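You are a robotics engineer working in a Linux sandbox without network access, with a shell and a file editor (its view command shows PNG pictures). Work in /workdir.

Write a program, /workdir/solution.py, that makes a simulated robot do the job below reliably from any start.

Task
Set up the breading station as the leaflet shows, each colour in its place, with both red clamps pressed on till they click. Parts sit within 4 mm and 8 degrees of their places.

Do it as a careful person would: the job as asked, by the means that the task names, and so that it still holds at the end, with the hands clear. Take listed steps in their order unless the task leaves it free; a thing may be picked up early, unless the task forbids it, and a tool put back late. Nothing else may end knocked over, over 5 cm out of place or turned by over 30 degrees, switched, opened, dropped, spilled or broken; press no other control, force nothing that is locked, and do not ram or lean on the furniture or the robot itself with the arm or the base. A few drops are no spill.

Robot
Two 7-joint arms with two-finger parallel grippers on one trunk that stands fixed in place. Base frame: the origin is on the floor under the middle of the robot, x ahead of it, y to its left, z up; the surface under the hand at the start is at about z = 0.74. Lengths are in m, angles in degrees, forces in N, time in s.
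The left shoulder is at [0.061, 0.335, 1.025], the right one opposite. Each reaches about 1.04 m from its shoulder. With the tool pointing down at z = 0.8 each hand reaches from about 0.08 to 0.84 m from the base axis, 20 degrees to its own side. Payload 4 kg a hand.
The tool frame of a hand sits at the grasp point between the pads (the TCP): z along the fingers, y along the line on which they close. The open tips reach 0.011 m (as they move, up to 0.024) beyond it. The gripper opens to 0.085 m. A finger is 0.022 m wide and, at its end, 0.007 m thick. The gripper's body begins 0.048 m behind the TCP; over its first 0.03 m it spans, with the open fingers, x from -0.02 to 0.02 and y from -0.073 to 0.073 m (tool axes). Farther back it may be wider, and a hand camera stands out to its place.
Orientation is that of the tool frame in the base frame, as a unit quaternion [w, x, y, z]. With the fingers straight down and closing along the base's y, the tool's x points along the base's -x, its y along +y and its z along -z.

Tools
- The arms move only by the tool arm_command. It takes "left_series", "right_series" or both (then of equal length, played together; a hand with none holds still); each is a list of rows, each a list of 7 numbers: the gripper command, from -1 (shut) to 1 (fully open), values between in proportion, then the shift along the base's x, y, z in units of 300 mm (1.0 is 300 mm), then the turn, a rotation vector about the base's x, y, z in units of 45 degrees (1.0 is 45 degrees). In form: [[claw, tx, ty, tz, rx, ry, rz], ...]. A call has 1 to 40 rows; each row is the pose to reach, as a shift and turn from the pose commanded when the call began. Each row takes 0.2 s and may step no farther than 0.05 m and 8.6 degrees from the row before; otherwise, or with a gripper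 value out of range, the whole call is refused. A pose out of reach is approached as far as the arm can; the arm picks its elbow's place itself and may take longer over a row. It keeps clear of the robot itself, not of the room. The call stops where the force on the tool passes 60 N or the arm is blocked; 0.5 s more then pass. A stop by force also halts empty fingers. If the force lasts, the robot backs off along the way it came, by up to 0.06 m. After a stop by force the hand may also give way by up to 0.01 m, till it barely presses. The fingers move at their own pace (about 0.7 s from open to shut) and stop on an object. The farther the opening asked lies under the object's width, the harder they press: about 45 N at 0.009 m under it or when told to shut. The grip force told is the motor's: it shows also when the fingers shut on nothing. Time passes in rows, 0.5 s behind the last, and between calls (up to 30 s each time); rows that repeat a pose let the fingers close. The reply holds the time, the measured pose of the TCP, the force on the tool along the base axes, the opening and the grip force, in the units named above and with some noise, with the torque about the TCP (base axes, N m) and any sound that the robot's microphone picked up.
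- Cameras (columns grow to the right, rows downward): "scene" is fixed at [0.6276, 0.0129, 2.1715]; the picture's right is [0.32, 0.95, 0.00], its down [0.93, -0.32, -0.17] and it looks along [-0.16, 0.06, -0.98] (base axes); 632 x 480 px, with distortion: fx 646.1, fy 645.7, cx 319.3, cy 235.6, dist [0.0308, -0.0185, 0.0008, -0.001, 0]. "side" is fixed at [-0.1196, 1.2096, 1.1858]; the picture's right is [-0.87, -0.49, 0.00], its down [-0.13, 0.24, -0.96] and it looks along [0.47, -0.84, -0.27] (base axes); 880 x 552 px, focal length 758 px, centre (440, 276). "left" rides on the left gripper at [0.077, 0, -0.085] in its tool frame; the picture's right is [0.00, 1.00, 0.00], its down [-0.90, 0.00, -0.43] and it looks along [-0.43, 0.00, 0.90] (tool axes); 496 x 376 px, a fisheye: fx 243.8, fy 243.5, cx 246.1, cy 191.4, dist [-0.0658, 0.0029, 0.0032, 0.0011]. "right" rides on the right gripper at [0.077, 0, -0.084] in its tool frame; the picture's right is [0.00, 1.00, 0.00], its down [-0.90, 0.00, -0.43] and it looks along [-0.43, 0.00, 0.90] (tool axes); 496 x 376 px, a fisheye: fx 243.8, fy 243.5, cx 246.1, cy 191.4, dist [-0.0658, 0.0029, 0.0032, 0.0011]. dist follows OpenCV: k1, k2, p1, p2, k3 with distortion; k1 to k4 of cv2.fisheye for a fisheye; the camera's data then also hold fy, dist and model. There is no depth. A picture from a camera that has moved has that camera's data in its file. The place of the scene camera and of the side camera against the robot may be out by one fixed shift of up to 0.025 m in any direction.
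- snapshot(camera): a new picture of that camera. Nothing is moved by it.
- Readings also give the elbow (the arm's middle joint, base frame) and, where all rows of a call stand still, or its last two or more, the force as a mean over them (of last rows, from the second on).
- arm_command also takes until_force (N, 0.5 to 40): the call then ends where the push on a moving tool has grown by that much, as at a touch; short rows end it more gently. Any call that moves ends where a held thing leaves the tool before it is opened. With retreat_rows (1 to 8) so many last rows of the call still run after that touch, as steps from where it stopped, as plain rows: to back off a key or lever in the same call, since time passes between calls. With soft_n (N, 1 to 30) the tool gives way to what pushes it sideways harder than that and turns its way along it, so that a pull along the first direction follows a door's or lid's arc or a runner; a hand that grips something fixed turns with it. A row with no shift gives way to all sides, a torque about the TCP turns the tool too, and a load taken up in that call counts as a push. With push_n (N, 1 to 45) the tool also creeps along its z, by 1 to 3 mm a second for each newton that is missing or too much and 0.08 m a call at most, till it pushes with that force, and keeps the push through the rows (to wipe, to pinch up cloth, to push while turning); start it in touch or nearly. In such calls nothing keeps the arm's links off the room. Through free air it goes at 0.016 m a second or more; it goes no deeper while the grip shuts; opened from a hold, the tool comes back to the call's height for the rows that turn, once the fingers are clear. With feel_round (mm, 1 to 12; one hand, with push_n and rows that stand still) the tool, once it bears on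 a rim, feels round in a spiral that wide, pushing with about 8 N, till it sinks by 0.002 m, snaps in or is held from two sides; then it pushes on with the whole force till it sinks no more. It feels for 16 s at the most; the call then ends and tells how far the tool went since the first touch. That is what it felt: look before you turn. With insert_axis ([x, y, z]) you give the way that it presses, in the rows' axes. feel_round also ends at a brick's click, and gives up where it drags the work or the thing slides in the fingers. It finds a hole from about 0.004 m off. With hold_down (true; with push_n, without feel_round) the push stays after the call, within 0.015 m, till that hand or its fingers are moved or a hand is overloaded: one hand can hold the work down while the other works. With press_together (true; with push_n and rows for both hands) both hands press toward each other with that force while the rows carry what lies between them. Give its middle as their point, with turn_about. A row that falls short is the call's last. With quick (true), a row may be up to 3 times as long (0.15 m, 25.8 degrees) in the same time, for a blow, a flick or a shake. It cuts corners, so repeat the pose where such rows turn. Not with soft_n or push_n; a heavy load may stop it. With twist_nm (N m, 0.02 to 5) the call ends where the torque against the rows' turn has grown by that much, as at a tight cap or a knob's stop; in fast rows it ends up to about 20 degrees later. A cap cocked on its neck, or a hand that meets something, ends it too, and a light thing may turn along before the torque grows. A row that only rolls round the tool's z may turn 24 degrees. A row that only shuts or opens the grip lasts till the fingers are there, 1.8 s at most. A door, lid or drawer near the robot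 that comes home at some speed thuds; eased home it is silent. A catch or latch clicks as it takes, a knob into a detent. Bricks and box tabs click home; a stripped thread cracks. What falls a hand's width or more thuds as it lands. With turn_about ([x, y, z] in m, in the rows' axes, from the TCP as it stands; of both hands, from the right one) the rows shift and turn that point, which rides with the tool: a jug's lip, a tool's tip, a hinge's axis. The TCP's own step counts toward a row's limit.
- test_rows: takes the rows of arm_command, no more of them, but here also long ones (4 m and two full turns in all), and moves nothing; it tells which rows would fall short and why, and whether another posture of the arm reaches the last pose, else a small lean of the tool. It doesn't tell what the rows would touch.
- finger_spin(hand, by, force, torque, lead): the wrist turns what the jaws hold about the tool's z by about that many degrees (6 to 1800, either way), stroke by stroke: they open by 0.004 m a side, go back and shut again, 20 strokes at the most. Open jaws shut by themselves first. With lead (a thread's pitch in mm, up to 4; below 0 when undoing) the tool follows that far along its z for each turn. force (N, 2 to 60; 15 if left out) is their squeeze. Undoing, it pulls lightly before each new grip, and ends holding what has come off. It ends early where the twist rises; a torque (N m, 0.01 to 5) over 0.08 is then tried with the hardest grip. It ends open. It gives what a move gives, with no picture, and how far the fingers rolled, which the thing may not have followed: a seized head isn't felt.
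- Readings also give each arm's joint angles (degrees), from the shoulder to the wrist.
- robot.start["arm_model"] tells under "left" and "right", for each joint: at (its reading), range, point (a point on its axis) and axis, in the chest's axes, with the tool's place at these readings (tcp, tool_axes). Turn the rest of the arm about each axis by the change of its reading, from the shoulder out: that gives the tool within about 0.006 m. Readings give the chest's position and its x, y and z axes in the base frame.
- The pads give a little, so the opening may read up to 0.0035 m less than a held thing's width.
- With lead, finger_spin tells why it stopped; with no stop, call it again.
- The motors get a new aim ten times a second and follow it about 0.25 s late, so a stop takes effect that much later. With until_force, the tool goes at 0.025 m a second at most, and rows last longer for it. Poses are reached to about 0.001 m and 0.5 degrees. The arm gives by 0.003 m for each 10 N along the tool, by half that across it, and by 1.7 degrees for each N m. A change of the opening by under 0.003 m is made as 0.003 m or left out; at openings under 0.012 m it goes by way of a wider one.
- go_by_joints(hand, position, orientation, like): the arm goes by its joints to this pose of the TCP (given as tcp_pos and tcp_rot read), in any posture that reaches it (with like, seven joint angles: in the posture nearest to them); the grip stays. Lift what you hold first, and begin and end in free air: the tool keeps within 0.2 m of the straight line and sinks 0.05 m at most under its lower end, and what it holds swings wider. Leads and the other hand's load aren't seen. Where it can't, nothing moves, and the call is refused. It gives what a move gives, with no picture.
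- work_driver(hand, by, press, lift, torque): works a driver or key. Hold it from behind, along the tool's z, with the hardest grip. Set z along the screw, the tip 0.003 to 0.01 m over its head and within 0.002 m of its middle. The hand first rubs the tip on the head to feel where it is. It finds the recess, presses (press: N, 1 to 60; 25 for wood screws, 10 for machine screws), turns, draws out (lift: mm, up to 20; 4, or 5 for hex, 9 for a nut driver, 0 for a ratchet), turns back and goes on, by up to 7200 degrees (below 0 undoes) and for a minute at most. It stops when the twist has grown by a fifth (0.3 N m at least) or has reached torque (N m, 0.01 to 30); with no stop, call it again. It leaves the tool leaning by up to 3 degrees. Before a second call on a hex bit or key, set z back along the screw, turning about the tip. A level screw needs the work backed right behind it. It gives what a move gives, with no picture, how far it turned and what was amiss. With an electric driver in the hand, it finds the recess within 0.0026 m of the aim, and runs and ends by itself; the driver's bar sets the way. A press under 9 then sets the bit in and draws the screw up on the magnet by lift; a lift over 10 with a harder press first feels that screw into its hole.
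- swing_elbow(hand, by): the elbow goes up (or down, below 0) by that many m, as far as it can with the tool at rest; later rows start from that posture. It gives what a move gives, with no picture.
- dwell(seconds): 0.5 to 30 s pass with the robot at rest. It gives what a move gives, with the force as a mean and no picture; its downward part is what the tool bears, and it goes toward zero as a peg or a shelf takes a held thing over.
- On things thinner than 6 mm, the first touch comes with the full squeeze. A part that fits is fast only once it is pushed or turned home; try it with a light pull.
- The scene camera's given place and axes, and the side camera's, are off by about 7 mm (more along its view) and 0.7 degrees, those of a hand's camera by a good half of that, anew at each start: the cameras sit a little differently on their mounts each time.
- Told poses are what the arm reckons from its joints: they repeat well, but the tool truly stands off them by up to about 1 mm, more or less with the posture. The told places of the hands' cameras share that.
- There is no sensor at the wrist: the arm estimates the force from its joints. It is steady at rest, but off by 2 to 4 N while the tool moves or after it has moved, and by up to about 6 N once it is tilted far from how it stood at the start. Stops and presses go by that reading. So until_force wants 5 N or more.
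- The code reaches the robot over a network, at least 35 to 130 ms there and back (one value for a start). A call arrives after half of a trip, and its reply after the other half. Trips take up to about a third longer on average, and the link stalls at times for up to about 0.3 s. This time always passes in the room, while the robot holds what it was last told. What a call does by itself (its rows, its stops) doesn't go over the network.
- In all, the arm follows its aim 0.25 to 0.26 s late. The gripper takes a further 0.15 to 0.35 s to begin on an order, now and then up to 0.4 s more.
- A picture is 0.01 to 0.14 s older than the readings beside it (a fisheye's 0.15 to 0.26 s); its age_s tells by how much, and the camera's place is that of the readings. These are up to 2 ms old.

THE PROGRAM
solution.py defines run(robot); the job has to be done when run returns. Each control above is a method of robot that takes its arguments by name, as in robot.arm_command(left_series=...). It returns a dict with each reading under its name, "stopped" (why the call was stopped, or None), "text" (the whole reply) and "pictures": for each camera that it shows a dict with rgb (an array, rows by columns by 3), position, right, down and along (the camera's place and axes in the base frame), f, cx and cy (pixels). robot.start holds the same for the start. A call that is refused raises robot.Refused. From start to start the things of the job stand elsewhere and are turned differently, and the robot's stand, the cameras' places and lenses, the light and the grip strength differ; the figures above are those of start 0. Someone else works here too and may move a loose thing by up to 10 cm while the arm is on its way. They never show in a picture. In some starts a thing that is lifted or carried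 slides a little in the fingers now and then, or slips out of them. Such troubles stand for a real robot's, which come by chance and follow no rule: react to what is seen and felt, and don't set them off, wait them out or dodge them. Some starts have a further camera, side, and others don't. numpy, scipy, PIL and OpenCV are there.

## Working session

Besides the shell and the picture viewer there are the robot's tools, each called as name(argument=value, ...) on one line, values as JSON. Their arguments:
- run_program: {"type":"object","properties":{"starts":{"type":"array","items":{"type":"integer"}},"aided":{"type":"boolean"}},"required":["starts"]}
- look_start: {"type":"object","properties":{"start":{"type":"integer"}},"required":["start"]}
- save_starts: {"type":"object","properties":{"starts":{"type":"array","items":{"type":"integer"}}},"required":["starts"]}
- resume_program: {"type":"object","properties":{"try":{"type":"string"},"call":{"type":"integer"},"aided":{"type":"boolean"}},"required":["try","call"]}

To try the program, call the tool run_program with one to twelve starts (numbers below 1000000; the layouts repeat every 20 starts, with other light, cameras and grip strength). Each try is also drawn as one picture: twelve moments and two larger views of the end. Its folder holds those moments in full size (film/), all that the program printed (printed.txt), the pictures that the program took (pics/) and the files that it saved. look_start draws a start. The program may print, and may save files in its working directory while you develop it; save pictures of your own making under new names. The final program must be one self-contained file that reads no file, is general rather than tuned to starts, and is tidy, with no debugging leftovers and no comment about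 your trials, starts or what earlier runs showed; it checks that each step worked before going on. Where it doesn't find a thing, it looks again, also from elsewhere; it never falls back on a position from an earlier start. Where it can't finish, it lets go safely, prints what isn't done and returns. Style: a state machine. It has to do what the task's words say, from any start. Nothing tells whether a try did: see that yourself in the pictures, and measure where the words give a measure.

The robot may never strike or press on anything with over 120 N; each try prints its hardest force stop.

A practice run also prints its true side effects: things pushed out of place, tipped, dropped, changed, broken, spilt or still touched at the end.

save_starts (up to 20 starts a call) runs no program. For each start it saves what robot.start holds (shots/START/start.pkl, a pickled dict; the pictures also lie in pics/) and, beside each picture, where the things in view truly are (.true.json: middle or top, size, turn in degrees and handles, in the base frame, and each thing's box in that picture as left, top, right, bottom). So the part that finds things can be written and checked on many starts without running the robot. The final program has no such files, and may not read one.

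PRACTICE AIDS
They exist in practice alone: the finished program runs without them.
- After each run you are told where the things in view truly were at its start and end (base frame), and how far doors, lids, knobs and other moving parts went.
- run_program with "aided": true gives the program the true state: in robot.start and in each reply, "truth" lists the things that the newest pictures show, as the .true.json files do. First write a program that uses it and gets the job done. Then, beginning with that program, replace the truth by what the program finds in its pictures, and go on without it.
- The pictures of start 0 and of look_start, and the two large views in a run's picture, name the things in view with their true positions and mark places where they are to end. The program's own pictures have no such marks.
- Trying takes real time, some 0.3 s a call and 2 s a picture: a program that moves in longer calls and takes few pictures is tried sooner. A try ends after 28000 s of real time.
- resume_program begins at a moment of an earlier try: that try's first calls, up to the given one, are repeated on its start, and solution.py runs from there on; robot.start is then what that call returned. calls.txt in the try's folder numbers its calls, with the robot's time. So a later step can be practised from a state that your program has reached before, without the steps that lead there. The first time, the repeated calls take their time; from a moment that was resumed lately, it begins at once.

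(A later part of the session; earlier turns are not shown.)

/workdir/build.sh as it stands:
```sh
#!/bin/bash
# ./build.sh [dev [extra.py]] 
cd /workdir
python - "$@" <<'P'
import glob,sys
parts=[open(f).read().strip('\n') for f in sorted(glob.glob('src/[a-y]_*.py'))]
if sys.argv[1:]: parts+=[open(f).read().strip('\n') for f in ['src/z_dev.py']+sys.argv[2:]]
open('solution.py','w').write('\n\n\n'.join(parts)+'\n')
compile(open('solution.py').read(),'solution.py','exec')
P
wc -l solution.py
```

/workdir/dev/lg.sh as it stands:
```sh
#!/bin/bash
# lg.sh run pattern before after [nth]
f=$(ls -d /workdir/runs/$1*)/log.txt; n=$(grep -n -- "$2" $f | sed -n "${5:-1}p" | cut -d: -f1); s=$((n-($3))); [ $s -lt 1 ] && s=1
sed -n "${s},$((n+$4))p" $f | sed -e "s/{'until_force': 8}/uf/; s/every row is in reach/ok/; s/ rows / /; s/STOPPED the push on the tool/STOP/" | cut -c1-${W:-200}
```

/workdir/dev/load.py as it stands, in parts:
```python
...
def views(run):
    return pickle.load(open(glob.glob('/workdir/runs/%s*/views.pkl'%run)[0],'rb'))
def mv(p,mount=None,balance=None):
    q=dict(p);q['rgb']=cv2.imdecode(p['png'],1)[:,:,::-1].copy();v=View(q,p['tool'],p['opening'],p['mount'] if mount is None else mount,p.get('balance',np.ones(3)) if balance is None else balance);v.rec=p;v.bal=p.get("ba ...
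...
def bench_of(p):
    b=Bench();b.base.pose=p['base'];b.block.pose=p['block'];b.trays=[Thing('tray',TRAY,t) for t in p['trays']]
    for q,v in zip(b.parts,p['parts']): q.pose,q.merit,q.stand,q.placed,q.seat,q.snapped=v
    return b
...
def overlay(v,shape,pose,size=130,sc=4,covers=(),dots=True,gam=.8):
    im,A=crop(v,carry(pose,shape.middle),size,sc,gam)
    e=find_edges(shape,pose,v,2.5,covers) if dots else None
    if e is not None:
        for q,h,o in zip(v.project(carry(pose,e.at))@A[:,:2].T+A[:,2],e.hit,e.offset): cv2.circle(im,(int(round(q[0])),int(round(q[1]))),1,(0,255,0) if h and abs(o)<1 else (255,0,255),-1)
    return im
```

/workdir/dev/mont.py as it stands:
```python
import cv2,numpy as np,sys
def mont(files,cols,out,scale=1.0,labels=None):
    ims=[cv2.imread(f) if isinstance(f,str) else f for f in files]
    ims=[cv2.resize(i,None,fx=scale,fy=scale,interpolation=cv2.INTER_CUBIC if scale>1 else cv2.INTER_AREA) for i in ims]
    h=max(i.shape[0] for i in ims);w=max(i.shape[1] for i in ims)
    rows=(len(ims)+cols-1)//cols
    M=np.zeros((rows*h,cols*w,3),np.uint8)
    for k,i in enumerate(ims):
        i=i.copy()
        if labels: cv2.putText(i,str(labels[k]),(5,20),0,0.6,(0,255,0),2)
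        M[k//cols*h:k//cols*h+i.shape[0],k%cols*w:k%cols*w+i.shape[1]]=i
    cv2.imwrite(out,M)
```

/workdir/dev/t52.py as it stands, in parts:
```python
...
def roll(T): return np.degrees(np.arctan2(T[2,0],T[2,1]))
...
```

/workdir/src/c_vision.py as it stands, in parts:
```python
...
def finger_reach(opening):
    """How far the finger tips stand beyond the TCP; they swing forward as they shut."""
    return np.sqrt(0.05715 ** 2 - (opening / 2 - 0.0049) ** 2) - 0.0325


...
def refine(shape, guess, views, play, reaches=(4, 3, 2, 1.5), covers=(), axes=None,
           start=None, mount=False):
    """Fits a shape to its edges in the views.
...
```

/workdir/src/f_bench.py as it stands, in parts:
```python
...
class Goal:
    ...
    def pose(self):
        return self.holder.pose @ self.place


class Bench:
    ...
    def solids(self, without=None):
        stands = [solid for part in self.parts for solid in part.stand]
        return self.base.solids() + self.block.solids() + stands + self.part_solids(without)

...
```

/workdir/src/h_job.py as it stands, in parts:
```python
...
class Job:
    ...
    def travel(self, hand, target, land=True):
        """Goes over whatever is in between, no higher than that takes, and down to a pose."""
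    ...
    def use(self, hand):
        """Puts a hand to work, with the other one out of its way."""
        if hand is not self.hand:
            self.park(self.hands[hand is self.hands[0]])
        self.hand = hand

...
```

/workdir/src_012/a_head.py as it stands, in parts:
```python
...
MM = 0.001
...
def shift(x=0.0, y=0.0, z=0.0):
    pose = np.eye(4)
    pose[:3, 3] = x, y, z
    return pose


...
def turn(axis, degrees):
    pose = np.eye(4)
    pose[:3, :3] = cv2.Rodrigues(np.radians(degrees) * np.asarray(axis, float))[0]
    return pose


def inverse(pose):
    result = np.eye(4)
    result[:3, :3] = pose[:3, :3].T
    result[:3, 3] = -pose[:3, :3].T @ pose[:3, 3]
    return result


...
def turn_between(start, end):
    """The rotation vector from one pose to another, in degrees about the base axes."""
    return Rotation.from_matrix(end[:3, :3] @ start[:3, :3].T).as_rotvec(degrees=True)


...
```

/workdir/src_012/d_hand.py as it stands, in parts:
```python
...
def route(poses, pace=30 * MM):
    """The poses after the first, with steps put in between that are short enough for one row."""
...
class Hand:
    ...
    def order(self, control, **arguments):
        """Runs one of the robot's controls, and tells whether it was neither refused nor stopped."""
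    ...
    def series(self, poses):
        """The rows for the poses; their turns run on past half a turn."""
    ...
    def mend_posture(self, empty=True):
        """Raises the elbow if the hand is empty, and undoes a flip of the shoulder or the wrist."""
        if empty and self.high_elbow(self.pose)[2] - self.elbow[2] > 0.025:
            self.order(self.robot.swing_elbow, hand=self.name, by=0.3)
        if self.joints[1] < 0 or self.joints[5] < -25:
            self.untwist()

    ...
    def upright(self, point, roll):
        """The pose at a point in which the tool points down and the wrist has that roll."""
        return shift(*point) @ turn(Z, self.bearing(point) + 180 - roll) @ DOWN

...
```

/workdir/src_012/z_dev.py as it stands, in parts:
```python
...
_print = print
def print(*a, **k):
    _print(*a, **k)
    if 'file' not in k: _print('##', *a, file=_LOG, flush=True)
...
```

View /workdir/view/a.png

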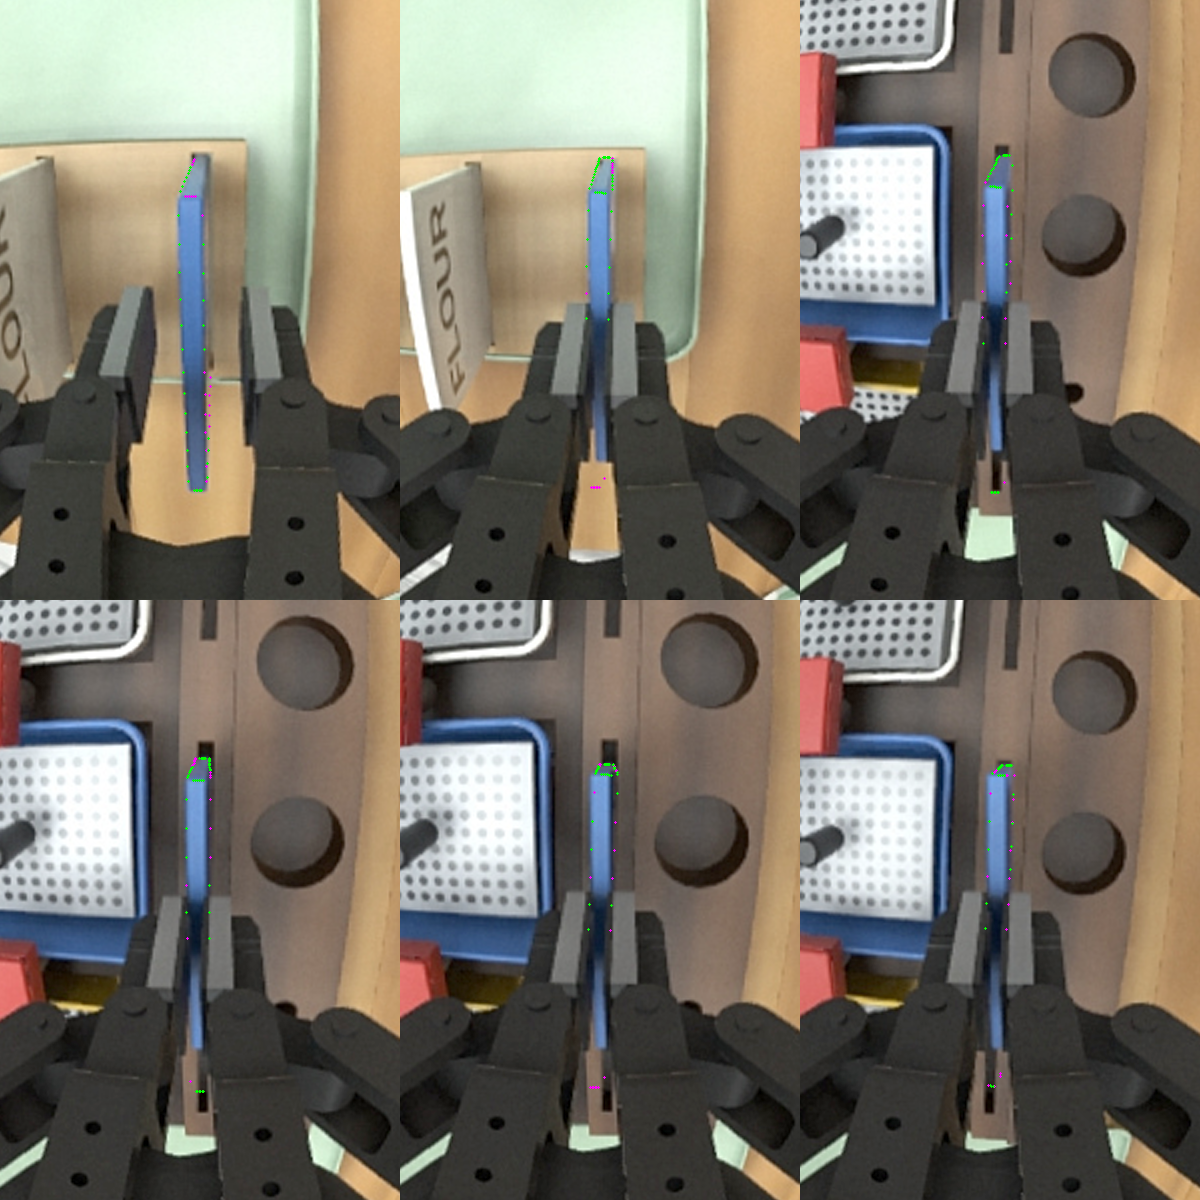

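```bash
cd /workdir/dev; export OMP_NUM_THREADS=1 OPENBLAS_NUM_THREADS=1; cat > t56.py <<'E'
from load import *
def pads_of(p):
    pads=p['tool']@shift(z=finger_reach(p['opening'])-.01)
    return pads@turn(Y,np.degrees(np.arctan2(-pads[2,0],-pads[2,2])))
if __name__=='__main__':
  for run,name,n in (('013_start510','blue sign',5),('013_start510','white sign',5),('013_start511','blue sign',5),('013_start511','yellow sign',5)):
    V=views(run);print(run,name)
    I=[i for i,p in enumerate(V) if p['part']==name and p['hold'] is not None]
    for i in I[:n]:
        p=V[i];v=mv(p);b=bench_of(p);q=b.parts[p['index']];pads=pads_of(p);g=p['tool']@p['first_hold'];out=[]
        for z in range(0,30,3):
            T=pads@shift(z=z*MM)@inverse(pads)@g
            f=refine(q.shape,T,[v],(1,.5,1,1,1.5,1.5),covers=b.solids(q),axes=pads);e=inverse(pads)@f.pose@inverse(g)@pads
            out.append('%.0f:%.2f'%(e[2,3]*1e3,f.support))
        print(' ',i,*out)
E
python t56.py; cd ..; for s in "510 white" "511 blue" "511 yellow"; do set -- $s; W=210 dev/lg.sh 013_start$1 "plan $2 sign" 0 62 | grep "FREED\|STOP\|##" | sed 's/ j\[[^]]*\]//; s/STOPPED stopped in row/STOP/; s/(right hand)//; s/(left hand)//; s/the force on the tool changed by as much as//' | cut -c1-160 | head -9; echo; done
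```

```text
013_start510 blue sign
  100 0:0.52 3:0.50 6:0.60 9:0.63 12:0.68 15:0.85 19:0.94 21:0.93 24:0.91 27:0.94
  101 0:0.52 4:0.72 5:0.68 10:0.62 13:0.69 15:0.68 18:0.94 21:0.93 24:1.00 27:0.95
  102 -0:0.44 4:0.51 5:0.52 9:0.47 13:0.52 15:0.62 18:0.56 21:0.59 24:0.91 27:0.81
  103 -0:0.53 4:0.50 5:0.56 9:0.39 12:0.44 15:0.53 18:0.58 21:0.67 24:0.70 27:0.71
  104 -0:0.41 3:0.39 6:0.41 9:0.41 12:0.40 15:0.51 18:0.48 21:0.54 24:0.60 27:0.65
013_start510 white sign
  156 -1:0.99 3:0.89 5:0.96 9:0.94 11:0.76 15:0.55 18:0.54 21:0.56 24:0.54 27:0.59
  157 0:0.91 3:0.90 6:0.94 9:0.89 12:0.83 13:0.88 17:0.55 21:0.57 24:0.40 27:0.40
  158 -0:1.00 4:0.91 5:0.90 8:0.80 12:0.72 14:0.79 18:0.54 21:0.44 24:0.44 27:0.41
  159 0:1.00 2:0.87 6:1.00 9:0.88 12:0.96 15:0.78 17:0.77 21:0.59 24:0.58 27:0.53
  160 -0:0.90 3:0.81 6:0.89 9:0.81 12:0.84 15:0.75 18:0.55 21:0.54 24:0.48 27:0.52
013_start511 blue sign
  100 -0:0.95 3:0.84 6:0.73 9:0.70 12:0.69 15:0.68 18:0.66 21:0.67 24:0.65 27:0.53
  101 0:0.98 3:0.99 6:0.92 9:0.87 12:0.78 15:0.77 18:0.74 21:0.74 24:0.74 27:0.73
  102 1:0.93 3:0.98 6:0.94 9:0.61 12:0.73 16:0.73 18:0.77 21:0.71 25:0.64 27:0.73
  103 2:0.99 2:0.98 4:0.99 9:0.65 12:0.69 15:0.67 18:0.64 21:0.55 25:0.62 27:0.73
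  104 2:0.99 2:0.97 6:0.86 9:0.78 12:0.80 15:0.78 18:0.84 21:0.67 25:0.63 27:0.64
013_start511 yellow sign
  117 -0:0.54 3:0.53 5:0.56 10:0.61 11:0.74 16:0.91 18:0.90 20:0.93 24:0.54 27:0.69
  118 0:0.66 3:0.73 6:0.71 10:0.76 11:0.78 16:1.00 17:1.00 21:0.70 23:0.72 27:0.62
  119 -0:0.74 3:0.75 6:0.71 9:0.74 12:0.94 16:0.98 17:0.99 22:0.75 24:0.74 27:0.71
  120 -0:0.71 3:0.70 6:0.70 10:0.81 11:0.90 16:0.99 17:0.90 22:0.71 24:0.72 27:0.67
  121 0:0.59 3:0.55 5:0.78 10:0.80 11:0.93 16:0.97 17:0.90 20:0.82 24:0.68 27:0.79
      fit FREED (kept 0.85) [548.6 222.5 786.6] h88.7 l2.1 sup 0.99 n 46 col 0.73 merit 0.99 sh [-0.1 -0.4 -0.4] tn [ 1.4  1.  -0.3] tries 3
   464 t828 r 12 uf -> [0.5519, 0.2051, 0.8583] F[-0.8, 0.2, 1.2] w4.8 STOP 5 :   
## white sign: it did not go in
   473 t837 r 12 uf -> [0.5516, 0.2037, 0.8578] F[0.1, -1.3, -0.8] w4.8 STOP 5 :   
   474 t849 r 3 {'push_n': 8, 'feel_round': 2, 'insert_axis': [0, 0, -1]} -> [0.5484, 0.2054, 0.8514] F[0.8, -0.7, -0.7] w4.8 STOP 3 : it sank and be
## white sign: it did not go in

      fit FREED (kept 0.85) [530.6 48.4 819.5] h90.0 l0.2 sup 0.99 n 56 col 0.95 merit 0.99 sh [1.1 0.1 0.3] tn [ 0.1 -0.7  0.2] tries 2
      fit FREED (kept 0.72) [529.9 48.3 784.3] h90.3 l1.2 sup 0.97 n 55 col 0.95 merit 0.97 sh [0.9 0.  1.8] tn [ 0.2  0.1 -0.1] tries 2
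   295 t489 r 12 uf -> [0.5324, 0.053, 0.8622] F[0.3, 0.9, -0.7] w4.9 STOP 5 :   
      fit FREED (kept 0.75) [531.7 53.1 781.3] h89.5 l0.9 sup 0.99 n 55 col 0.94 merit 0.99 sh [0.7 0.  2.3] tn [ 0.  -0.3  0.2] tries 2
## blue sign: it did not go in
      fit FREED (kept 0.75) [530.3 50.5 820.6] h89.6 l0.4 sup 0.98 n 55 col 0.96 merit 0.98 sh [0.7 0.1 2.1] tn [-0.  -0.5  0.1] tries 2
      fit FREED (kept 0.69) [531.0 48.1 786.7] h90.1 l0.8 sup 0.96 n 55 col 0.95 merit 0.96 sh [1.5 0.1 1.3] tn [0.3 0.3 0.1] tries 2
   304 t497 r 12 uf -> [0.5327, 0.0529, 0.8621] F[-0.7, 1.8, 0.2] w4.9 STOP 4 :   
      fit FREED (kept 0.69) [530.8 54.0 779.8] h88.4 l2.9 sup 0.87 n 55 col 0.97 merit 0.87 sh [ 0.9 -0.1  2.1] tn [-0.3 -0.9 -0. ] tries 5

      fit FREED (kept 0.44) [497.3 -348.0 772.0] h90.0 l3.8 sup 0.65 n 54 col 0.84 merit 0.65 sh [ 1.8 -0.   2.6] tn [-0.5  3.5 -0.4] tries 13
      fit FREED (kept 0.59) [531.2 -74.0 823.2] h89.7 l0.8 sup 0.77 n 54 col 0.82 merit 0.77 sh [ 2.2  0.3 -0.5] tn [ 0.1  2.9 -0.2] tries 5
   341 t558 r 5 uf -> [0.5319, -0.0857, 0.8736] F[0.8, -0.7, -0.5] w4.9 STOP 3 :   
      fit FREED (kept 0.69) [530.5 -76.1 785.1] h89.5 l0.5 sup 0.92 n 52 col 0.88 merit 0.92 sh [ 4.3  0.7 10.1] tn [-0.5  3.2 -0.1] tries 10
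   344 t560 r 12 uf -> [0.5321, -0.0827, 0.8732] F[-0.7, 0.2, -0.4] w4.9 STOP 4 :   
## yellow sign: it did not go in
      fit FREED (kept 0.54) [531.2 -75.8 815.6] h89.9 l1.6 sup 0.90 n 53 col 0.79 merit 0.90 sh [4.7 0.5 4.6] tn [ 0.3 -1.7 -0.1] tries 8
   350 t565 r 5 uf -> [0.5322, -0.0805, 0.8768] F[1.0, 0.6, -1.0] w4.9 STOP 4 :   
      fit FREED (kept 0.73) [531.3 -71.4 792.7] h89.6 l1.4 sup 0.93 n 54 col 0.79 merit 0.93 sh [5.6 0.3 6.1] tn [-0.4 -2.6  0.1] tries 3
```

```bash
cd /workdir/dev; export OMP_NUM_THREADS=1 OPENBLAS_NUM_THREADS=1; cat > t57.py <<'E'
from load import *
from t56 import pads_of
V=views(sys.argv[1]);name=sys.argv[2]
I=[i for i,p in enumerate(V) if p['part']==name and p['hold'] is not None]
ims=[]
for i,z in zip(I,map(float,sys.argv[3:])):
    p=V[i];v=mv(p);b=bench_of(p);q=b.parts[p['index']];pads=pads_of(p);g=p['tool']@p['first_hold']
    f=refine(q.shape,pads@shift(z=z*MM)@inverse(pads)@g,[v],(1,.5,1,1,1.5,1.5),covers=b.solids(q),axes=pads);e=inverse(pads)@f.pose@inverse(g)@pads
    print(i,(e[:3,3]*1e3).round(1),turn_between(np.eye(4),e).round(1),f.support,f.count)
    ims.append(overlay(v,q.shape,f.pose,size=220,sc=5,covers=b.solids(q))[:,450:650])
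mont(ims,len(ims),'/workdir/view/a.png')
E
python t57.py 013_start510 "white sign" 0 0 0 0 0 0 ; cp ../view/a.png ../view/b.png; python t57.py 013_start511 "blue sign" 0 1 3 3 3 3
```

```text
156 [ 0.1 -0.5 -0.8] [ 1.5 -0.3  0.1] 0.9921499753550568 46
157 [-0.3 -0.   0.1] [-0.8 -0.4 -0.3] 0.913788894161059 46
158 [-0.2 -0.5 -0.1] [ 1.5  0.2 -0.2] 1.0 28
159 [-0.6 -0.4  0. ] [ 1.5  0.5 -0.1] 0.9996928983428368 46
160 [-0.3  0.  -0. ] [-0.7 -0.4 -0.3] 0.8988036057370563 46
161 [-0.3 -0.3 -0.3] [ 1.6  0.1 -0.2] 1.0 28
100 [ 0.1 -0.1 -0.4] [-0.  -0.3  0.2] 0.9477383592417158 56
101 [1.1 0.2 0.4] [ 0.2 -0.6  0.2] 0.9789144681490389 56
102 [-0.1  0.1  3. ] [ 0.2 -0.6 -0.1] 0.9789275296805104 55
103 [0.6 0.  2.5] [ 0.1 -0.2  0.2] 0.9849960062783274 55
104 [0.7 0.2 2.2] [-0.  -0.4  0. ] 0.9747274416250769 55
105 [0.2 0.1 2.9] [ 0.3 -0.6  0.1] 0.974825826661184 55
```

View /workdir/view/a.png

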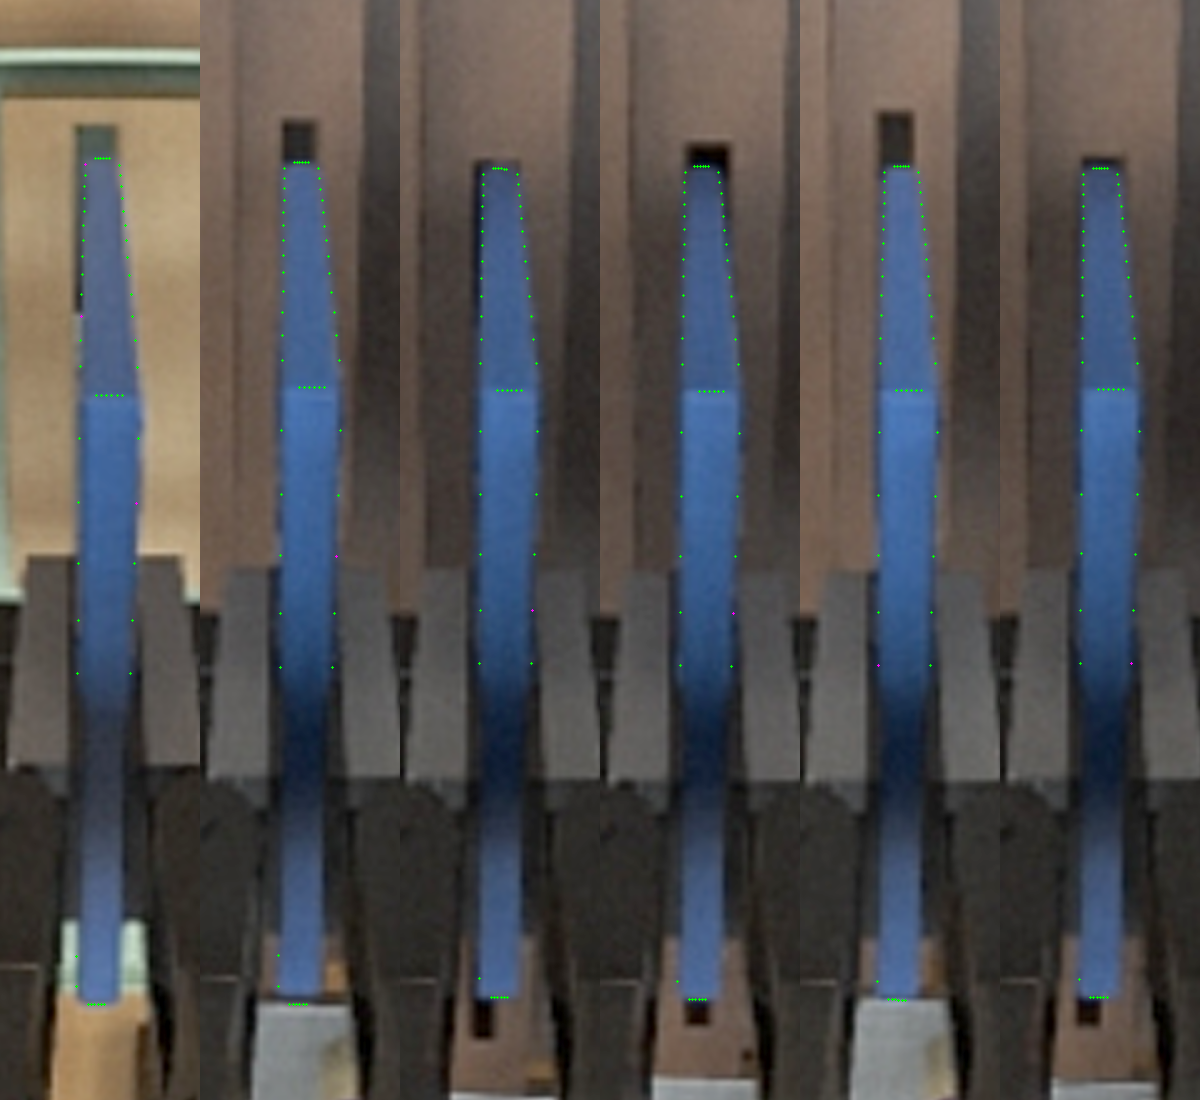

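```bash
cd /workdir; W=250 dev/lg.sh 013_start511 "plan blue sign" 0 64 | tail -n +20 | grep -v " view \|holder\|^==\|740\.[0-9]\]\|739\.[0-9]\]" | sed 's/STOPPED stopped in row/STOP/; s/(right hand)//; s/(left hand)//; s/the force on the tool changed by as much as//; s/col 0.* merit//' | cut -c1-190;  grep "plan blue sign" runs/013_start511/log.txt
```

```text
   287 t479 r 8  -> [0.6093, -0.3412, 0.8536] F[0.9, 0.9, -1.5] w4.9 j[9, 43, 18, 81, -15, 58, -78]  
      fit kept [608.2 -341.5 775.1] h89.7 l0.2 sup 0.95 n 56  0.95 sh [ 0.  -0.  -0.2] tn [-0.  -0.3  0.1] tries 1
   289 t484 r 19  -> [0.5315, 0.05, 0.8985] F[0.3, -0.6, 0.9] w4.9 j[48, 48, 19, 62, -15, 72, -120]  
      fit FREED (kept 0.85) [530.6 48.4 819.5] h90.0 l0.2 sup 0.99 n 56  0.99 sh [1.1 0.1 0.3] tn [ 0.1 -0.7  0.2] tries 2
   291 t485 r 1  -> [0.5325, 0.0526, 0.8804] F[-0.4, 0.3, -1.0] w4.9 j[48, 49, 19, 63, -15, 70, -119]  
   292 t487 r 6 uf -> [0.5312, 0.0511, 0.8647] F[0.4, 0.5, -1.1] w4.9 j[48, 50, 19, 64, -15, 69, -119]  
      fit FREED (kept 0.72) [529.9 48.3 784.3] h90.3 l1.2 sup 0.97 n 55  0.97 sh [0.9 0.  1.8] tn [ 0.2  0.1 -0.1] tries 2
   294 t488 r 2 uf -> [0.5321, 0.053, 0.8635] F[-0.2, 1.9, 0.2] w4.9 j[48, 50, 19, 65, -16, 67, -119]  
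   295 t489 r 12 uf -> [0.5324, 0.053, 0.8622] F[0.3, 0.9, -0.7] w4.9 j[47, 50, 19, 66, -16, 67, -119] STOP 5 :   
      fit FREED (kept 0.75) [531.7 53.1 781.3] h89.5 l0.9 sup 0.99 n 55  0.99 sh [0.7 0.  2.3] tn [ 0.  -0.3  0.2] tries 2
   297 t491 r 4  -> [0.5324, 0.0528, 0.8713] F[1.0, 1.1, -2.0] w4.9 j[47, 49, 19, 65, -16, 68, -119]  
## blue sign: it did not go in
   298 t492 r 6  -> [0.5319, 0.0519, 0.9013] F[0.2, 0.7, -0.4] w4.9 j[48, 48, 19, 61, -15, 73, -120]  
      fit FREED (kept 0.75) [530.3 50.5 820.6] h89.6 l0.4 sup 0.98 n 55  0.98 sh [0.7 0.1 2.1] tn [-0.  -0.5  0.1] tries 2
   300 t493 r 1  -> [0.5322, 0.0528, 0.8815] F[0.2, 0.3, 0.3] w4.9 j[48, 49, 19, 63, -15, 70, -120]  
   301 t495 r 5 uf -> [0.5315, 0.0508, 0.8667] F[1.3, 0.9, 1.6] w4.9 j[48, 50, 19, 65, -15, 68, -119]  
      fit FREED (kept 0.69) [531.0 48.1 786.7] h90.1 l0.8 sup 0.96 n 55  0.96 sh [1.5 0.1 1.3] tn [0.3 0.3 0.1] tries 2
   303 t496 r 2 uf -> [0.5321, 0.053, 0.8639] F[1.3, 0.0, 0.1] w4.9 j[47, 50, 19, 65, -16, 68, -119]  
   304 t497 r 12 uf -> [0.5327, 0.0529, 0.8621] F[-0.7, 1.8, 0.2] w4.9 j[47, 50, 18, 65, -16, 67, -119] STOP 4 :   
   305 t514 r 3 {'push_n': 8, 'feel_round': 2, 'insert_axis': [0, 0, -1]} -> [0.5327, 0.0517, 0.8605] F[0.2, 0.7, 5.9] w5.3 j[46, 49, 18, 66, -17, 66, -119]  the right tool went since the fi
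      fit FREED (kept 0.69) [530.8 54.0 779.8] h88.4 l2.9 sup 0.87 n 55  0.87 sh [ 0.9 -0.1  2.1] tn [-0.3 -0.9 -0. ] tries 5
   307 t516 r 4  -> [0.532, 0.0517, 0.8653] F[0.1, 0.4, -1.2] w4.9 j[47, 49, 19, 66, -17, 67, -120]  
## blue sign: it did not go in
   308 t518 r 7  -> [0.5314, 0.052, 0.902] F[1.8, 1.4, 0.0] w4.9 j[48, 48, 20, 61, -14, 73, -120]  
      fit FREED (kept 0.70) [530.9 51.4 821.5] h89.9 l0.6 sup 0.95 n 56  0.95 sh [0.6 0.  1.9] tn [ 0.  -1.6  0.1] tries 2
   plan blue sign [609.2 -342.7 744.5] h90.3 l0.4 right cost 0.10 grasp [-0.0 0.0 78.6] h0 l0 goal base [530.8 49.5 760.3] h90.0 l0.0 detour 0.0
```

```bash
cd /workdir; sed -n '288,296p' runs/013_start511/calls.txt | cut -c1-300; grep -l "commanded\|calls.txt" dev/*.py; python - <<'E'
import pickle
s=pickle.load(open('/workdir/shots/1/start.pkl','rb'));print([k for k in s]);print(s['text'][:1500])
E
```

```text
288 479.4 s snapshot
289 483.8 s arm_command
290 484.1 s snapshot
291 484.9 s arm_command
292 486.6 s arm_command
293 486.6 s snapshot
294 487.6 s arm_command
295 489.2 s arm_command
296 489.2 s snapshot
['stopped', 'text', 't', 'left_tcp_pos', 'left_tcp_rot', 'left_contact_force', 'left_moment', 'left_gripper_width', 'left_grasp_force', 'left_joint angles', 'left_elbow', 'right_tcp_pos', 'right_tcp_rot', 'right_contact_force', 'right_moment', 'right_gripper_width', 'right_grasp_force', 'right_joint angles', 'right_elbow', 'chest position', 'chest axes', 'pictures', 'arm_model']
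t: 0.0
left_tcp_pos: [0.3759, 0.0162, 1.0373]
left_tcp_rot: [0.0, 0.0, 1.0, 0.0]
left_contact_force: [0.0, 0.0, 0.0]
left_moment: [0.0, 0.0, 0.0]
left_gripper_width: 0.0853
left_grasp_force: 0.1
left_joint angles: [39.7, 19.8, -7.1, 84.1, 2.5, 76.3, 133.0]
left_elbow: [0.1718, 0.2439, 1.4208]
right_tcp_pos: [0.5204, -0.3501, 1.0241]
right_tcp_rot: [0.001, 0.0, 1.0, 0.0]
right_contact_force: [0.0, 0.0, 0.0]
right_moment: [0.0, 0.0, 0.0]
right_gripper_width: 0.0853
right_grasp_force: 0.0
right_joint angles: [-41.3, 39.1, -72.0, 81.7, 37.0, 85.3, 150.6]
right_elbow: [0.25, -0.509, 1.3549]
chest position: [0.0002, 0.0002, 1.0248]
chest axes: [[1.0, 0.0004, 0.0], [-0.0004, 1.0, 0.0], [0.0, 0.0, 1.0]]
```

```bash
cd /workdir; cat > dev/x_track.py <<'E'
def run(robot):
    j = Job(robot); rng = np.random.default_rng(1)
    h = j.hands[1]; j.use(h); h.mend_posture()
    cmd = {}
    def err(T, M):
        foot = (M @ shift(z=.078))[:3, 3] - (T @ shift(z=.078))[:3, 3]
        return 'p%s r%s foot%s' % (((M[:3, 3] - T[:3, 3]) * 1e3).round(1), turn_between(T, M).round(2), (foot * 1e3).round(1))
    def go(tag, target, rel, pace=.03, settle=2, **opt):
        start = h.pose if rel == 'measured' else cmd['T']
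        poses = route([start, target], pace) + [target] * settle
        meas = h.pose; h.pose = start; ser = h.series(poses); h.pose = meas
        r = ser['right_series'][-1]
        T = turn(np.array(r[4:]) * 45, 1) @ cmd['T']; T[:3, 3] = cmd['T'][:3, 3] + np.array(r[1:4]) * .3; cmd['T'] = T
        h.order(robot.arm_command, **ser, **opt)
        _print(tag, rel[0], 'vs target', err(target, h.pose), '| vs cmd', err(T, h.pose))
    for rep in range(8):
        rel = ('measured', 'commanded')[rep % 2]
        if rep % 2 == 0:
            P = h.upright((rng.uniform(.45, .6), rng.uniform(-.1, .15), .93), rng.uniform(-120, 120))
        j.travel(h, h.upright((.55, -.3, .95), 0)); j.travel(h, shift(z=.02) @ P)
        h.order(robot.go_by_joints, hand='right', position=h.pose[:3, 3].tolist(), orientation=np.roll(Rotation.from_matrix(h.pose[:3, :3]).as_quat(), 1).tolist(), like=list(h.joints)) if False else None
        cmd['T'] = h.pose.copy()
        _print('rep', rep, 'arrived', err(shift(z=.02) @ P, h.pose))
        a = h.pose.copy(); h.order(robot.dwell, seconds=1); _print('dwell', err(a, h.pose))
        go('20 down', P, rel, settle=0)
        go('14 slow', shift(z=-.014) @ P, rel, pace=.005, until_force=8)
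        go('3 corr ', shift(z=-.017) @ P, rel, settle=1, until_force=8)
        a = h.pose.copy(); h.order(robot.dwell, seconds=1); _print('dwell', err(a, h.pose))
        go('3 slow ', shift(z=-.020) @ P, rel, pace=.0025, until_force=8)
        go('0 corr ', shift(z=-.020) @ P, rel, until_force=8)
        go('0 corr ', shift(z=-.020) @ P, rel, until_force=8)
        go('10 slow', shift(z=-.030) @ P, rel, pace=.0025, until_force=8)
E
./build.sh dev dev/x_track.py
```

```text
2047 solution.py
```

run_program(starts=[511], aided=true)

```text
start 511: the program ran to its end; ended at 178 s after 92 calls; force stops 0; side effects: none; picture: runs/014_start511/film.png
truly, at the start (base frame, m): breading station base middle [0.484, 0.05, 0.776], turned -90.0 degrees; white breading pan middle [0.461, 0.446, 0.764], turned -4.0 degrees; sifting grid middle [0.584, -0.229, 0.767], turned 0.0 degrees; white flour sign middle [0.555, -0.343, 0.785], turned -90.0 degrees; blue breading pan middle [0.348, 0.454, 0.764], turned -4.0 degrees; sifting grid middle [0.466, -0.208, 0.768], turned 95.0 degrees; blue buttermilk sign middle [0.61, -0.343, 0.785], turned -90.0 degrees; yellow breading pan middle [0.575, 0.438, 0.764], turned -4.0 degrees; sifting grid middle [0.356, -0.229, 0.767], turned 0.0 degrees; yellow crumbs sign middle [0.5, -0.343, 0.785], turned -90.0 degrees; blue-topped salt shaker middle [0.34, 0.338, 0.787], turned -94.0 degrees; black-topped pepper shaker middle [0.567, 0.323, 0.787], turned -94.0 degrees; purple-topped garlic shaker middle [0.501, 0.327, 0.787], turned -109.0 degrees; green measuring teaspoon middle [0.439, -0.37, 0.801], turned -90.0 degrees; orange measuring tablespoon middle [0.445, -0.316, 0.807], turned -90.0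 degrees; red rim clamp middle [0.385, -0.343, 0.753], turned -90.0 degrees
truly, at the end (base frame, m): breading station base middle [0.484, 0.05, 0.776], turned -90.0 degrees; white breading pan middle [0.461, 0.446, 0.764], turned -4.0 degrees; sifting grid middle [0.584, -0.229, 0.767], turned 0.0 degrees; white flour sign middle [0.555, -0.343, 0.785], turned -90.0 degrees; blue breading pan middle [0.348, 0.454, 0.764], turned -4.0 degrees; sifting grid middle [0.466, -0.208, 0.768], turned 95.0 degrees; blue buttermilk sign middle [0.61, -0.343, 0.785], turned -90.0 degrees; yellow breading pan middle [0.575, 0.438, 0.764], turned -4.0 degrees; sifting grid middle [0.356, -0.229, 0.767], turned 0.0 degrees; yellow crumbs sign middle [0.5, -0.343, 0.785], turned -90.0 degrees; blue-topped salt shaker middle [0.34, 0.338, 0.787], turned -94.0 degrees; black-topped pepper shaker middle [0.567, 0.323, 0.787], turned -94.0 degrees; purple-topped garlic shaker middle [0.501, 0.327, 0.787], turned -109.0 degrees; green measuring teaspoon middle [0.439, -0.37, 0.801], turned -90.0 degrees; orange measuring tablespoon middle [0.445, -0.316, 0.807], turned -90.0 degrees; red rim clamp middle [0.385, -0.343, 0.753], turned -90.0 degrees
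[0.1 0.2 0.5] r[-0.2  -0.16  0.2 ] foot[ 0.4 -0.1  0.5] | vs cmd p[0.1 0.2 0.5] r[-0.2  -0.16  0.2 ] foot[ 0.4 -0.1  0.5]
rep 6 arrived p[-0.4  0.  -0.2] r[-0.15  0.07  0.11] foot[-0.5 -0.2 -0.2]
dwell p[0.1 0.  0. ] r[0. 0. 0.] foot[0.1 0.  0. ]
20 down m vs target p[ 0.2  0.2 -0.5] r[0.11 0.04 0.11] foot[ 0.1  0.4 -0.5] | vs cmd p[ 0.3  0.2 -0.5] r[0.11 0.04 0.11] foot[ 0.2  0.4 -0.5]
14 slow m vs target p[ 0.2 -0.5  0.2] r[0.11 0.04 0.11] foot[ 0.1 -0.3  0.2] | vs cmd p[ 0.4 -0.3 -0.3] r[0.22 0.07 0.22] foot[ 0.3  0.  -0.3]
3 corr  m vs target p[0.4 0.4 0.2] r[0.11 0.04 0.11] foot[0.3 0.6 0.2] | vs cmd p[ 0.8  0.2 -0.1] r[0.32 0.11 0.34] foot[ 0.6  0.6 -0.1]
dwell p[ 0.1 -0.1  0.2] r[ 0.04 -0.11 -0.  ] foot[ 0.2 -0.   0.2]
3 slow  m vs target p[0.3 0.4 0.1] r[-0.33  0.25 -0.36] foot[-0.1 -0.   0.1] | vs cmd p[1.2 0.5 0.2] r[ 0.03  0.25 -0.02] foot[0.8 0.5 0.2]
0 corr  m vs target p[-0.8  0.1 -0.2] r[-0.1  -0.4   0.11] foot[-0.3 -0.  -0.2] | vs cmd p[ 0.3  0.6 -0. ] r[-0.07 -0.15  0.09] foot[0.5 0.5 0. ]
0 corr  m vs target p[ 0.3 -0.2 -0.3] r[0.11 0.04 0.11] foot[ 0.2 -0.  -0.3] | vs cmd p[ 0.6  0.4 -0.3] r[ 0.04 -0.11  0.2 ] foot[ 0.7  0.5 -0.3]
10 slow m vs target p[-0.  -0.1 -0.3] r[ 0.11  0.04 -0.5 ] foot[-0.1  0.1 -0.3] | vs cmd p[ 0.6  0.4 -0.6] r[ 0.14 -0.07 -0.3 ] foot[ 0.7  0.5 -0.6]
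rep 7 arrived p[ 0.1  0.5 -0.2] r[-0.15  0.07 -0.03] foot[-0.   0.3 -0.2]
dwell p[0.  0.  0.2] r[ 0.04 -0.11  0.  ] foot[0.1 0.1 0.2]
20 down c vs target p[0.1 0.  0.5] r[-0.15  0.07 -0.03] foot[-0.  -0.2  0.5] | vs cmd p[0.1 0.  0.5] r[-0.15  0.07 -0.03] foot[-0.  -0.2  0.5]
14 slow c vs target p[0.3 0.2 0.2] r[-0.15  0.07 -0.03] foot[0.2 0.  0.2] | vs cmd p[0.3 0.2 0.2] r[-0.15  0.07 -0.03] foot[0.2 0.  0.2]
3 corr  c vs target p[ 0.5  0.2 -0.1] r[-0.15  0.07 -0.03] foot[ 0.4  0.  -0.1] | vs cmd p[ 0.5  0.2 -0.1] r[-0.15  0.07 -0.03] foot[ 0.4  0.  -0.1]
dwell p[0.1 0.  0.2] r[ 0.04 -0.11  0.  ] foot[0.2 0.1 0.2]
3 slow  c vs target p[0.5 0.2 0.5] r[-0.11 -0.04 -0.03] foot[0.5 0.1 0.5] | vs cmd p[0.5 0.2 0.5] r[-0.11 -0.04 -0.03] foot[0.5 0.1 0.5]
0 corr  c vs target p[0.5 0.2 0.6] r[-0.11 -0.04 -0.03] foot[0.5 0.1 0.6] | vs cmd p[0.5 0.2 0.6] r[-0.11 -0.04 -0.03] foot[0.5 0.1 0.6]
0 corr  c vs target p[0.5 0.2 0.6] r[-0.11 -0.04 -0.03] foot[0.5 0.1 0.6] | vs cmd p[0.5 0.2 0.6] r[-0.11 -0.04 -0.03] foot[0.5 0.1 0.6]
10 slow c vs target p[ 0.6 -0.2 -0.3] r[-0.15  0.07 -0.03] foot[ 0.5 -0.4 -0.3] | vs cmd p[ 0.6 -0.2 -0.3] r[-0.15  0.07 -0.03] foot[ 0.5 -0.4 -0.3]
```

```bash
cd /workdir; cut -c1-150 runs/014_start511/printed.txt | sed 's/ vs target//; s/ vs cmd//' | head -60
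```

```text
rep 0 arrived p[0.  0.3 0.5] r[-0.26 -0.01 -0.19] foot[ 0.  -0.1  0.5]
dwell p[0.  0.  0.1] r[0. 0. 0.] foot[0.  0.  0.1]
20 down m p[-0.4 -0.3  0.4] r[0.46 0.17 0.33] foot[-0.6  0.3  0.4] | p[-0.4 -0.3  0.5] r[0.46 0.17 0.33] foot[-0.6  0.3  0.5]
14 slow m p[ 0.6 -0.2 -0.9] r[-0.3  -0.11 -0.34] foot[ 0.8 -0.6 -0.9] | p[ 0.3 -0.5 -0.4] r[ 0.15  0.06 -0.01] foot[ 0.2 -0.3 -0.4]
3 corr  m p[ 0.1  0.3 -0.2] r[-0.21  0.1   0.17] foot[-0.   0.  -0.2] | p[ 0.4 -0.2 -0.6] r[-0.06  0.15  0.16] foot[ 0.2 -0.3 -0.6]
dwell p[0.  0.1 0.2] r[0. 0. 0.] foot[0.  0.1 0.2]
3 slow  m p[-0.3 -0.2 -0.3] r[ 0.36 -0.04  0.17] foot[-0.2  0.3 -0.3] | p[ 0.1 -0.4 -0.7] r[0.3  0.11 0.34] foot[-0.   0.  -0.7]
0 corr  m p[-0.1 -0.3 -0.1] r[-0.21  0.1  -0.44] foot[-0.2 -0.6 -0.1] | p[ 0.  -0.7 -0.8] r[ 0.1   0.21 -0.11] foot[-0.3 -0.5 -0.8]
0 corr  m p[0.3 0.2 0.2] r[0.26 0.01 0.17] foot[0.3 0.5 0.2] | p[ 0.4 -0.5 -0.6] r[0.35 0.22 0.07] foot[ 0.1 -0.  -0.6]
10 slow m p[0.2 0.2 0.2] r[-0.21  0.1   0.07] foot[ 0.1 -0.1  0.2] | p[ 0.6 -0.3 -0.4] r[0.14 0.31 0.14] foot[ 0.2 -0.1 -0.4]
rep 1 arrived p[-0.5 -0.2 -0.7] r[ 0.05  0.1  -0.34] foot[-0.6 -0.2 -0.7]
dwell p[ 0.  -0.1  0. ] r[0. 0. 0.] foot[ 0.  -0.1  0. ]
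20 down c p[ 0.5 -0.3  0.8] r[0.   0.   0.17] foot[ 0.5 -0.3  0.8] | p[ 0.5 -0.3  0.8] r[0.   0.   0.17] foot[ 0.5 -0.3  0.8]
14 slow c p[-0.1 -0.   0.2] r[0.05 0.1  0.17] foot[-0.2  0.   0.2] | p[-0.1 -0.   0.2] r[0.05 0.1  0.17] foot[-0.2  0.   0.2]
3 corr  c p[-0.1 -0.1  0.2] r[-0.06  0.15  0.17] foot[-0.3 -0.2  0.2] | p[-0.1 -0.1  0.2] r[-0.06  0.15  0.17] foot[-0.3 -0.2  0.2]
dwell p[0.1 0.1 0.3] r[ 0.1  -0.05 -0.  ] foot[0.2 0.2 0.3]
3 slow  c p[ 0.  -0.   0.2] r[0.05 0.1  0.17] foot[-0.1  0.   0.2] | p[ 0.  -0.   0.2] r[0.05 0.1  0.17] foot[-0.1  0.   0.2]
0 corr  c p[ 0.  -0.   0.4] r[0.05 0.1  0.17] foot[-0.1  0.   0.4] | p[ 0.  -0.   0.4] r[0.05 0.1  0.17] foot[-0.1  0.   0.4]
0 corr  c p[ 0.  -0.   0.4] r[0.05 0.1  0.17] foot[-0.1  0.   0.4] | p[ 0.  -0.   0.4] r[0.05 0.1  0.17] foot[-0.1  0.   0.4]
10 slow c p[ 0.4  0.7 -0.1] r[0.05 0.1  0.17] foot[ 0.3  0.7 -0.1] | p[ 0.4  0.7 -0.1] r[0.05 0.1  0.17] foot[ 0.3  0.7 -0.1]
rep 2 arrived p[ 0.   0.1 -0.2] r[-0.05  0.1  -0.29] foot[-0.1  0.1 -0.2]
dwell p[ 0.   0.1 -0.1] r[0. 0. 0.] foot[ 0.   0.1 -0.1]
20 down m p[-0.1 -0.1 -0.1] r[-0.05  0.1   0.22] foot[-0.2 -0.1 -0.1] | p[-0.1  0.  -0.2] r[-0.05  0.1   0.22] foot[-0.2 -0.  -0.2]
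14 slow m p[-0.2  0.2  0.3] r[-0.05  0.1   0.22] foot[-0.3  0.2  0.3] | p[-0.3  0.3  0.1] r[-0.09  0.21  0.44] foot[-0.6  0.2  0.1]
3 corr  m p[ 0.1 -0.1  0.1] r[ 0.14 -0.31 -0.03] foot[0.5 0.1 0.1] | p[-0.2  0.2  0.2] r[ 0.05 -0.1   0.41] foot[-0.1  0.3  0.2]
dwell p[ 0.   0.  -0.1] r[0. 0. 0.] foot[ 0.   0.  -0.1]
3 slow  m p[-0.1  0.  -0.1] r[ 0.14 -0.31 -0.03] foot[ 0.3  0.2 -0.1] | p[-0.3  0.3 -0. ] r[ 0.19 -0.42  0.38] foot[0.3 0.5 0. ]
0 corr  m p[ 0.   0.1 -0.1] r[-0.19  0.42 -0.03] foot[-0.6 -0.1 -0.1] | p[-0.3  0.4 -0.1] r[0.   0.   0.34] foot[-0.3  0.4 -0.1]
0 corr  m p[-0.1  0.1  0.2] r[ 0.14 -0.31 -0.03] foot[0.3 0.3 0.2] | p[-0.4  0.6  0.1] r[ 0.14 -0.31  0.31] foot[0.  0.7 0.1]
10 slow m p[ 0.3 -0.2  0.4] r[-0.09  0.21 -0.03] foot[ 0.  -0.3  0.4] | p[-0.1  0.4  0.5] r[ 0.05 -0.1   0.27] foot[0.1 0.5 0.5]
rep 3 arrived p[-0.3 -0.4  0.3] r[-0.09  0.21  0.07] foot[-0.6 -0.5  0.3]
dwell p[ 0.  -0.1 -0.1] r[-0.   0.  -0.1] foot[-0.  -0.1 -0.1]
20 down c p[0.5 0.9 0.1] r[-0.09  0.21 -0.03] foot[0.2 0.8 0.1] | p[0.5 0.9 0.1] r[-0.09  0.21 -0.03] foot[0.2 0.8 0.1]
14 slow c p[ 0.6  0.6 -0.3] r[-0.09  0.21 -0.03] foot[ 0.3  0.5 -0.3] | p[ 0.6  0.6 -0.3] r[-0.09  0.21 -0.03] foot[ 0.3  0.5 -0.3]
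3 corr  c p[ 0.7  0.9 -0.4] r[-0.09  0.21 -0.03] foot[ 0.4  0.8 -0.4] | p[ 0.7  0.9 -0.4] r[-0.09  0.21 -0.03] foot[ 0.4  0.8 -0.4]
dwell p[0.1 0.1 0.3] r[0. 0. 0.] foot[0.1 0.1 0.3]
3 slow  c p[ 0.8  0.6 -0.6] r[-0.09  0.21 -0.03] foot[ 0.5  0.5 -0.6] | p[ 0.8  0.6 -0.6] r[-0.09  0.21 -0.03] foot[ 0.5  0.5 -0.6]
0 corr  c p[ 0.9  0.7 -0.4] r[-0.09  0.21 -0.03] foot[ 0.6  0.6 -0.4] | p[ 0.9  0.7 -0.4] r[-0.09  0.21 -0.03] foot[ 0.6  0.6 -0.4]
0 corr  c p[ 0.9  0.7 -0.4] r[-0.09  0.21 -0.03] foot[ 0.6  0.6 -0.4] | p[ 0.9  0.7 -0.4] r[-0.09  0.21 -0.03] foot[ 0.6  0.6 -0.4]
10 slow c p[0.7 0.5 0.1] r[-0.09  0.21 -0.03] foot[0.4 0.4 0.1] | p[0.7 0.5 0.1] r[-0.09  0.21 -0.03] foot[0.4 0.4 0.1]
rep 4 arrived p[ 0.1 -0.4 -0.5] r[ 0.25 -0.07 -0.39] foot[ 0.2 -0.1 -0.5]
dwell p[ 0.  -0.1  0.1] r[0. 0. 0.] foot[ 0.  -0.1  0.1]
20 down m p[-0.2  0.   0.3] r[-0.23 -0.04  0.08] foot[-0.1 -0.3  0.3] | p[-0.2 -0.1  0.4] r[-0.23 -0.04  0.08] foot[-0.1 -0.4  0.4]
14 slow m p[ 0.4  0.4 -0.3] r[-0.23 -0.04  0.08] foot[ 0.5  0.1 -0.3] | p[0.3 0.3 0.1] r[-0.45 -0.09  0.17] foot[ 0.4 -0.3  0.1]
3 corr  m p[-0.6  0.   0.5] r[0.41 0.31 0.08] foot[-1.   0.6  0.5] | p[-0.3  0.3  0.6] r[-0.04  0.22  0.25] foot[-0.6  0.2  0.6]
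dwell p[0.  0.1 0. ] r[0. 0. 0.] foot[0.  0.1 0. ]
3 slow  m p[ 0.2 -0.2 -0.4] r[-0.23 -0.04  0.08] foot[ 0.3 -0.5 -0.4] | p[-0.   0.2  0.2] r[-0.27  0.18  0.34] foot[-0.3 -0.2  0.2]
0 corr  m p[ 0.1  0.2 -0.3] r[ 0.13 -0.09 -0.16] foot[ 0.3  0.4 -0.3] | p[ 0.1  0.4 -0.1] r[-0.13  0.09  0.18] foot[-0.   0.2 -0.1]
0 corr  m p[0.2 0.  0.8] r[ 0.13 -0.09 -0.16] foot[0.4 0.2 0.8] | p[0.4 0.4 0.7] r[-0.    0.    0.01] foot[0.4 0.4 0.7]
10 slow m p[-0.1 -0.6 -0.5] r[-0.25  0.07  0.08] foot[-0.2 -0.9 -0.5] | p[ 0.3 -0.2  0.2] r[-0.25  0.07  0.1 ] foot[ 0.2 -0.5  0.2]
rep 5 arrived p[ 0.4 -0.5 -0.5] r[-0.2  -0.16 -0.27] foot[ 0.7 -0.8 -0.5]
dwell p[0.  0.  0.1] r[0. 0. 0.] foot[0.  0.  0.1]
20 down c p[-0.6  0.2  1. ] r[-0.09 -0.13  0.2 ] foot[-0.4  0.1  1. ] | p[-0.6  0.2  1. ] r[-0.09 -0.13  0.2 ] foot[-0.4  0.1  1. ]
14 slow c p[-0.3  0.1  0.9] r[-0.2  -0.16  0.2 ] foot[-0.  -0.2  0.9] | p[-0.3  0.1  0.9] r[-0.2  -0.16  0.2 ] foot[-0.  -0.2  0.9]
3 corr  c p[-0.2  0.3  0.8] r[-0.2  -0.16  0.2 ] foot[0.1 0.  0.8] | p[-0.2  0.3  0.8] r[-0.2  -0.16  0.2 ] foot[0.1 0.  0.8]
dwell p[0.  0.  0.1] r[0. 0. 0.] foot[0.  0.  0.1]
3 slow  c p[0.1 0.3 0.8] r[-0.2  -0.16  0.2 ] foot[0.4 0.  0.8] | p[0.1 0.3 0.8] r[-0.2  -0.16  0.2 ] foot[0.4 0.  0.8]
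0 corr  c p[0.1 0.4 0.9] r[-0.2  -0.16  0.2 ] foot[0.4 0.1 0.9] | p[0.1 0.4 0.9] r[-0.2  -0.16  0.2 ] foot[0.4 0.1 0.9]
0 corr  c p[0.1 0.4 0.9] r[-0.2  -0.16  0.2 ] foot[0.4 0.1 0.9] | p[0.1 0.4 0.9] r[-0.2  -0.16  0.2 ] foot[0.4 0.1 0.9]
10 slow c p[0.1 0.2 0.5] r[-0.2  -0.16  0.2 ] foot[ 0.4 -0.1  0.5] | p[0.1 0.2 0.5] r[-0.2  -0.16  0.2 ] foot[ 0.4 -0.1  0.5]
```

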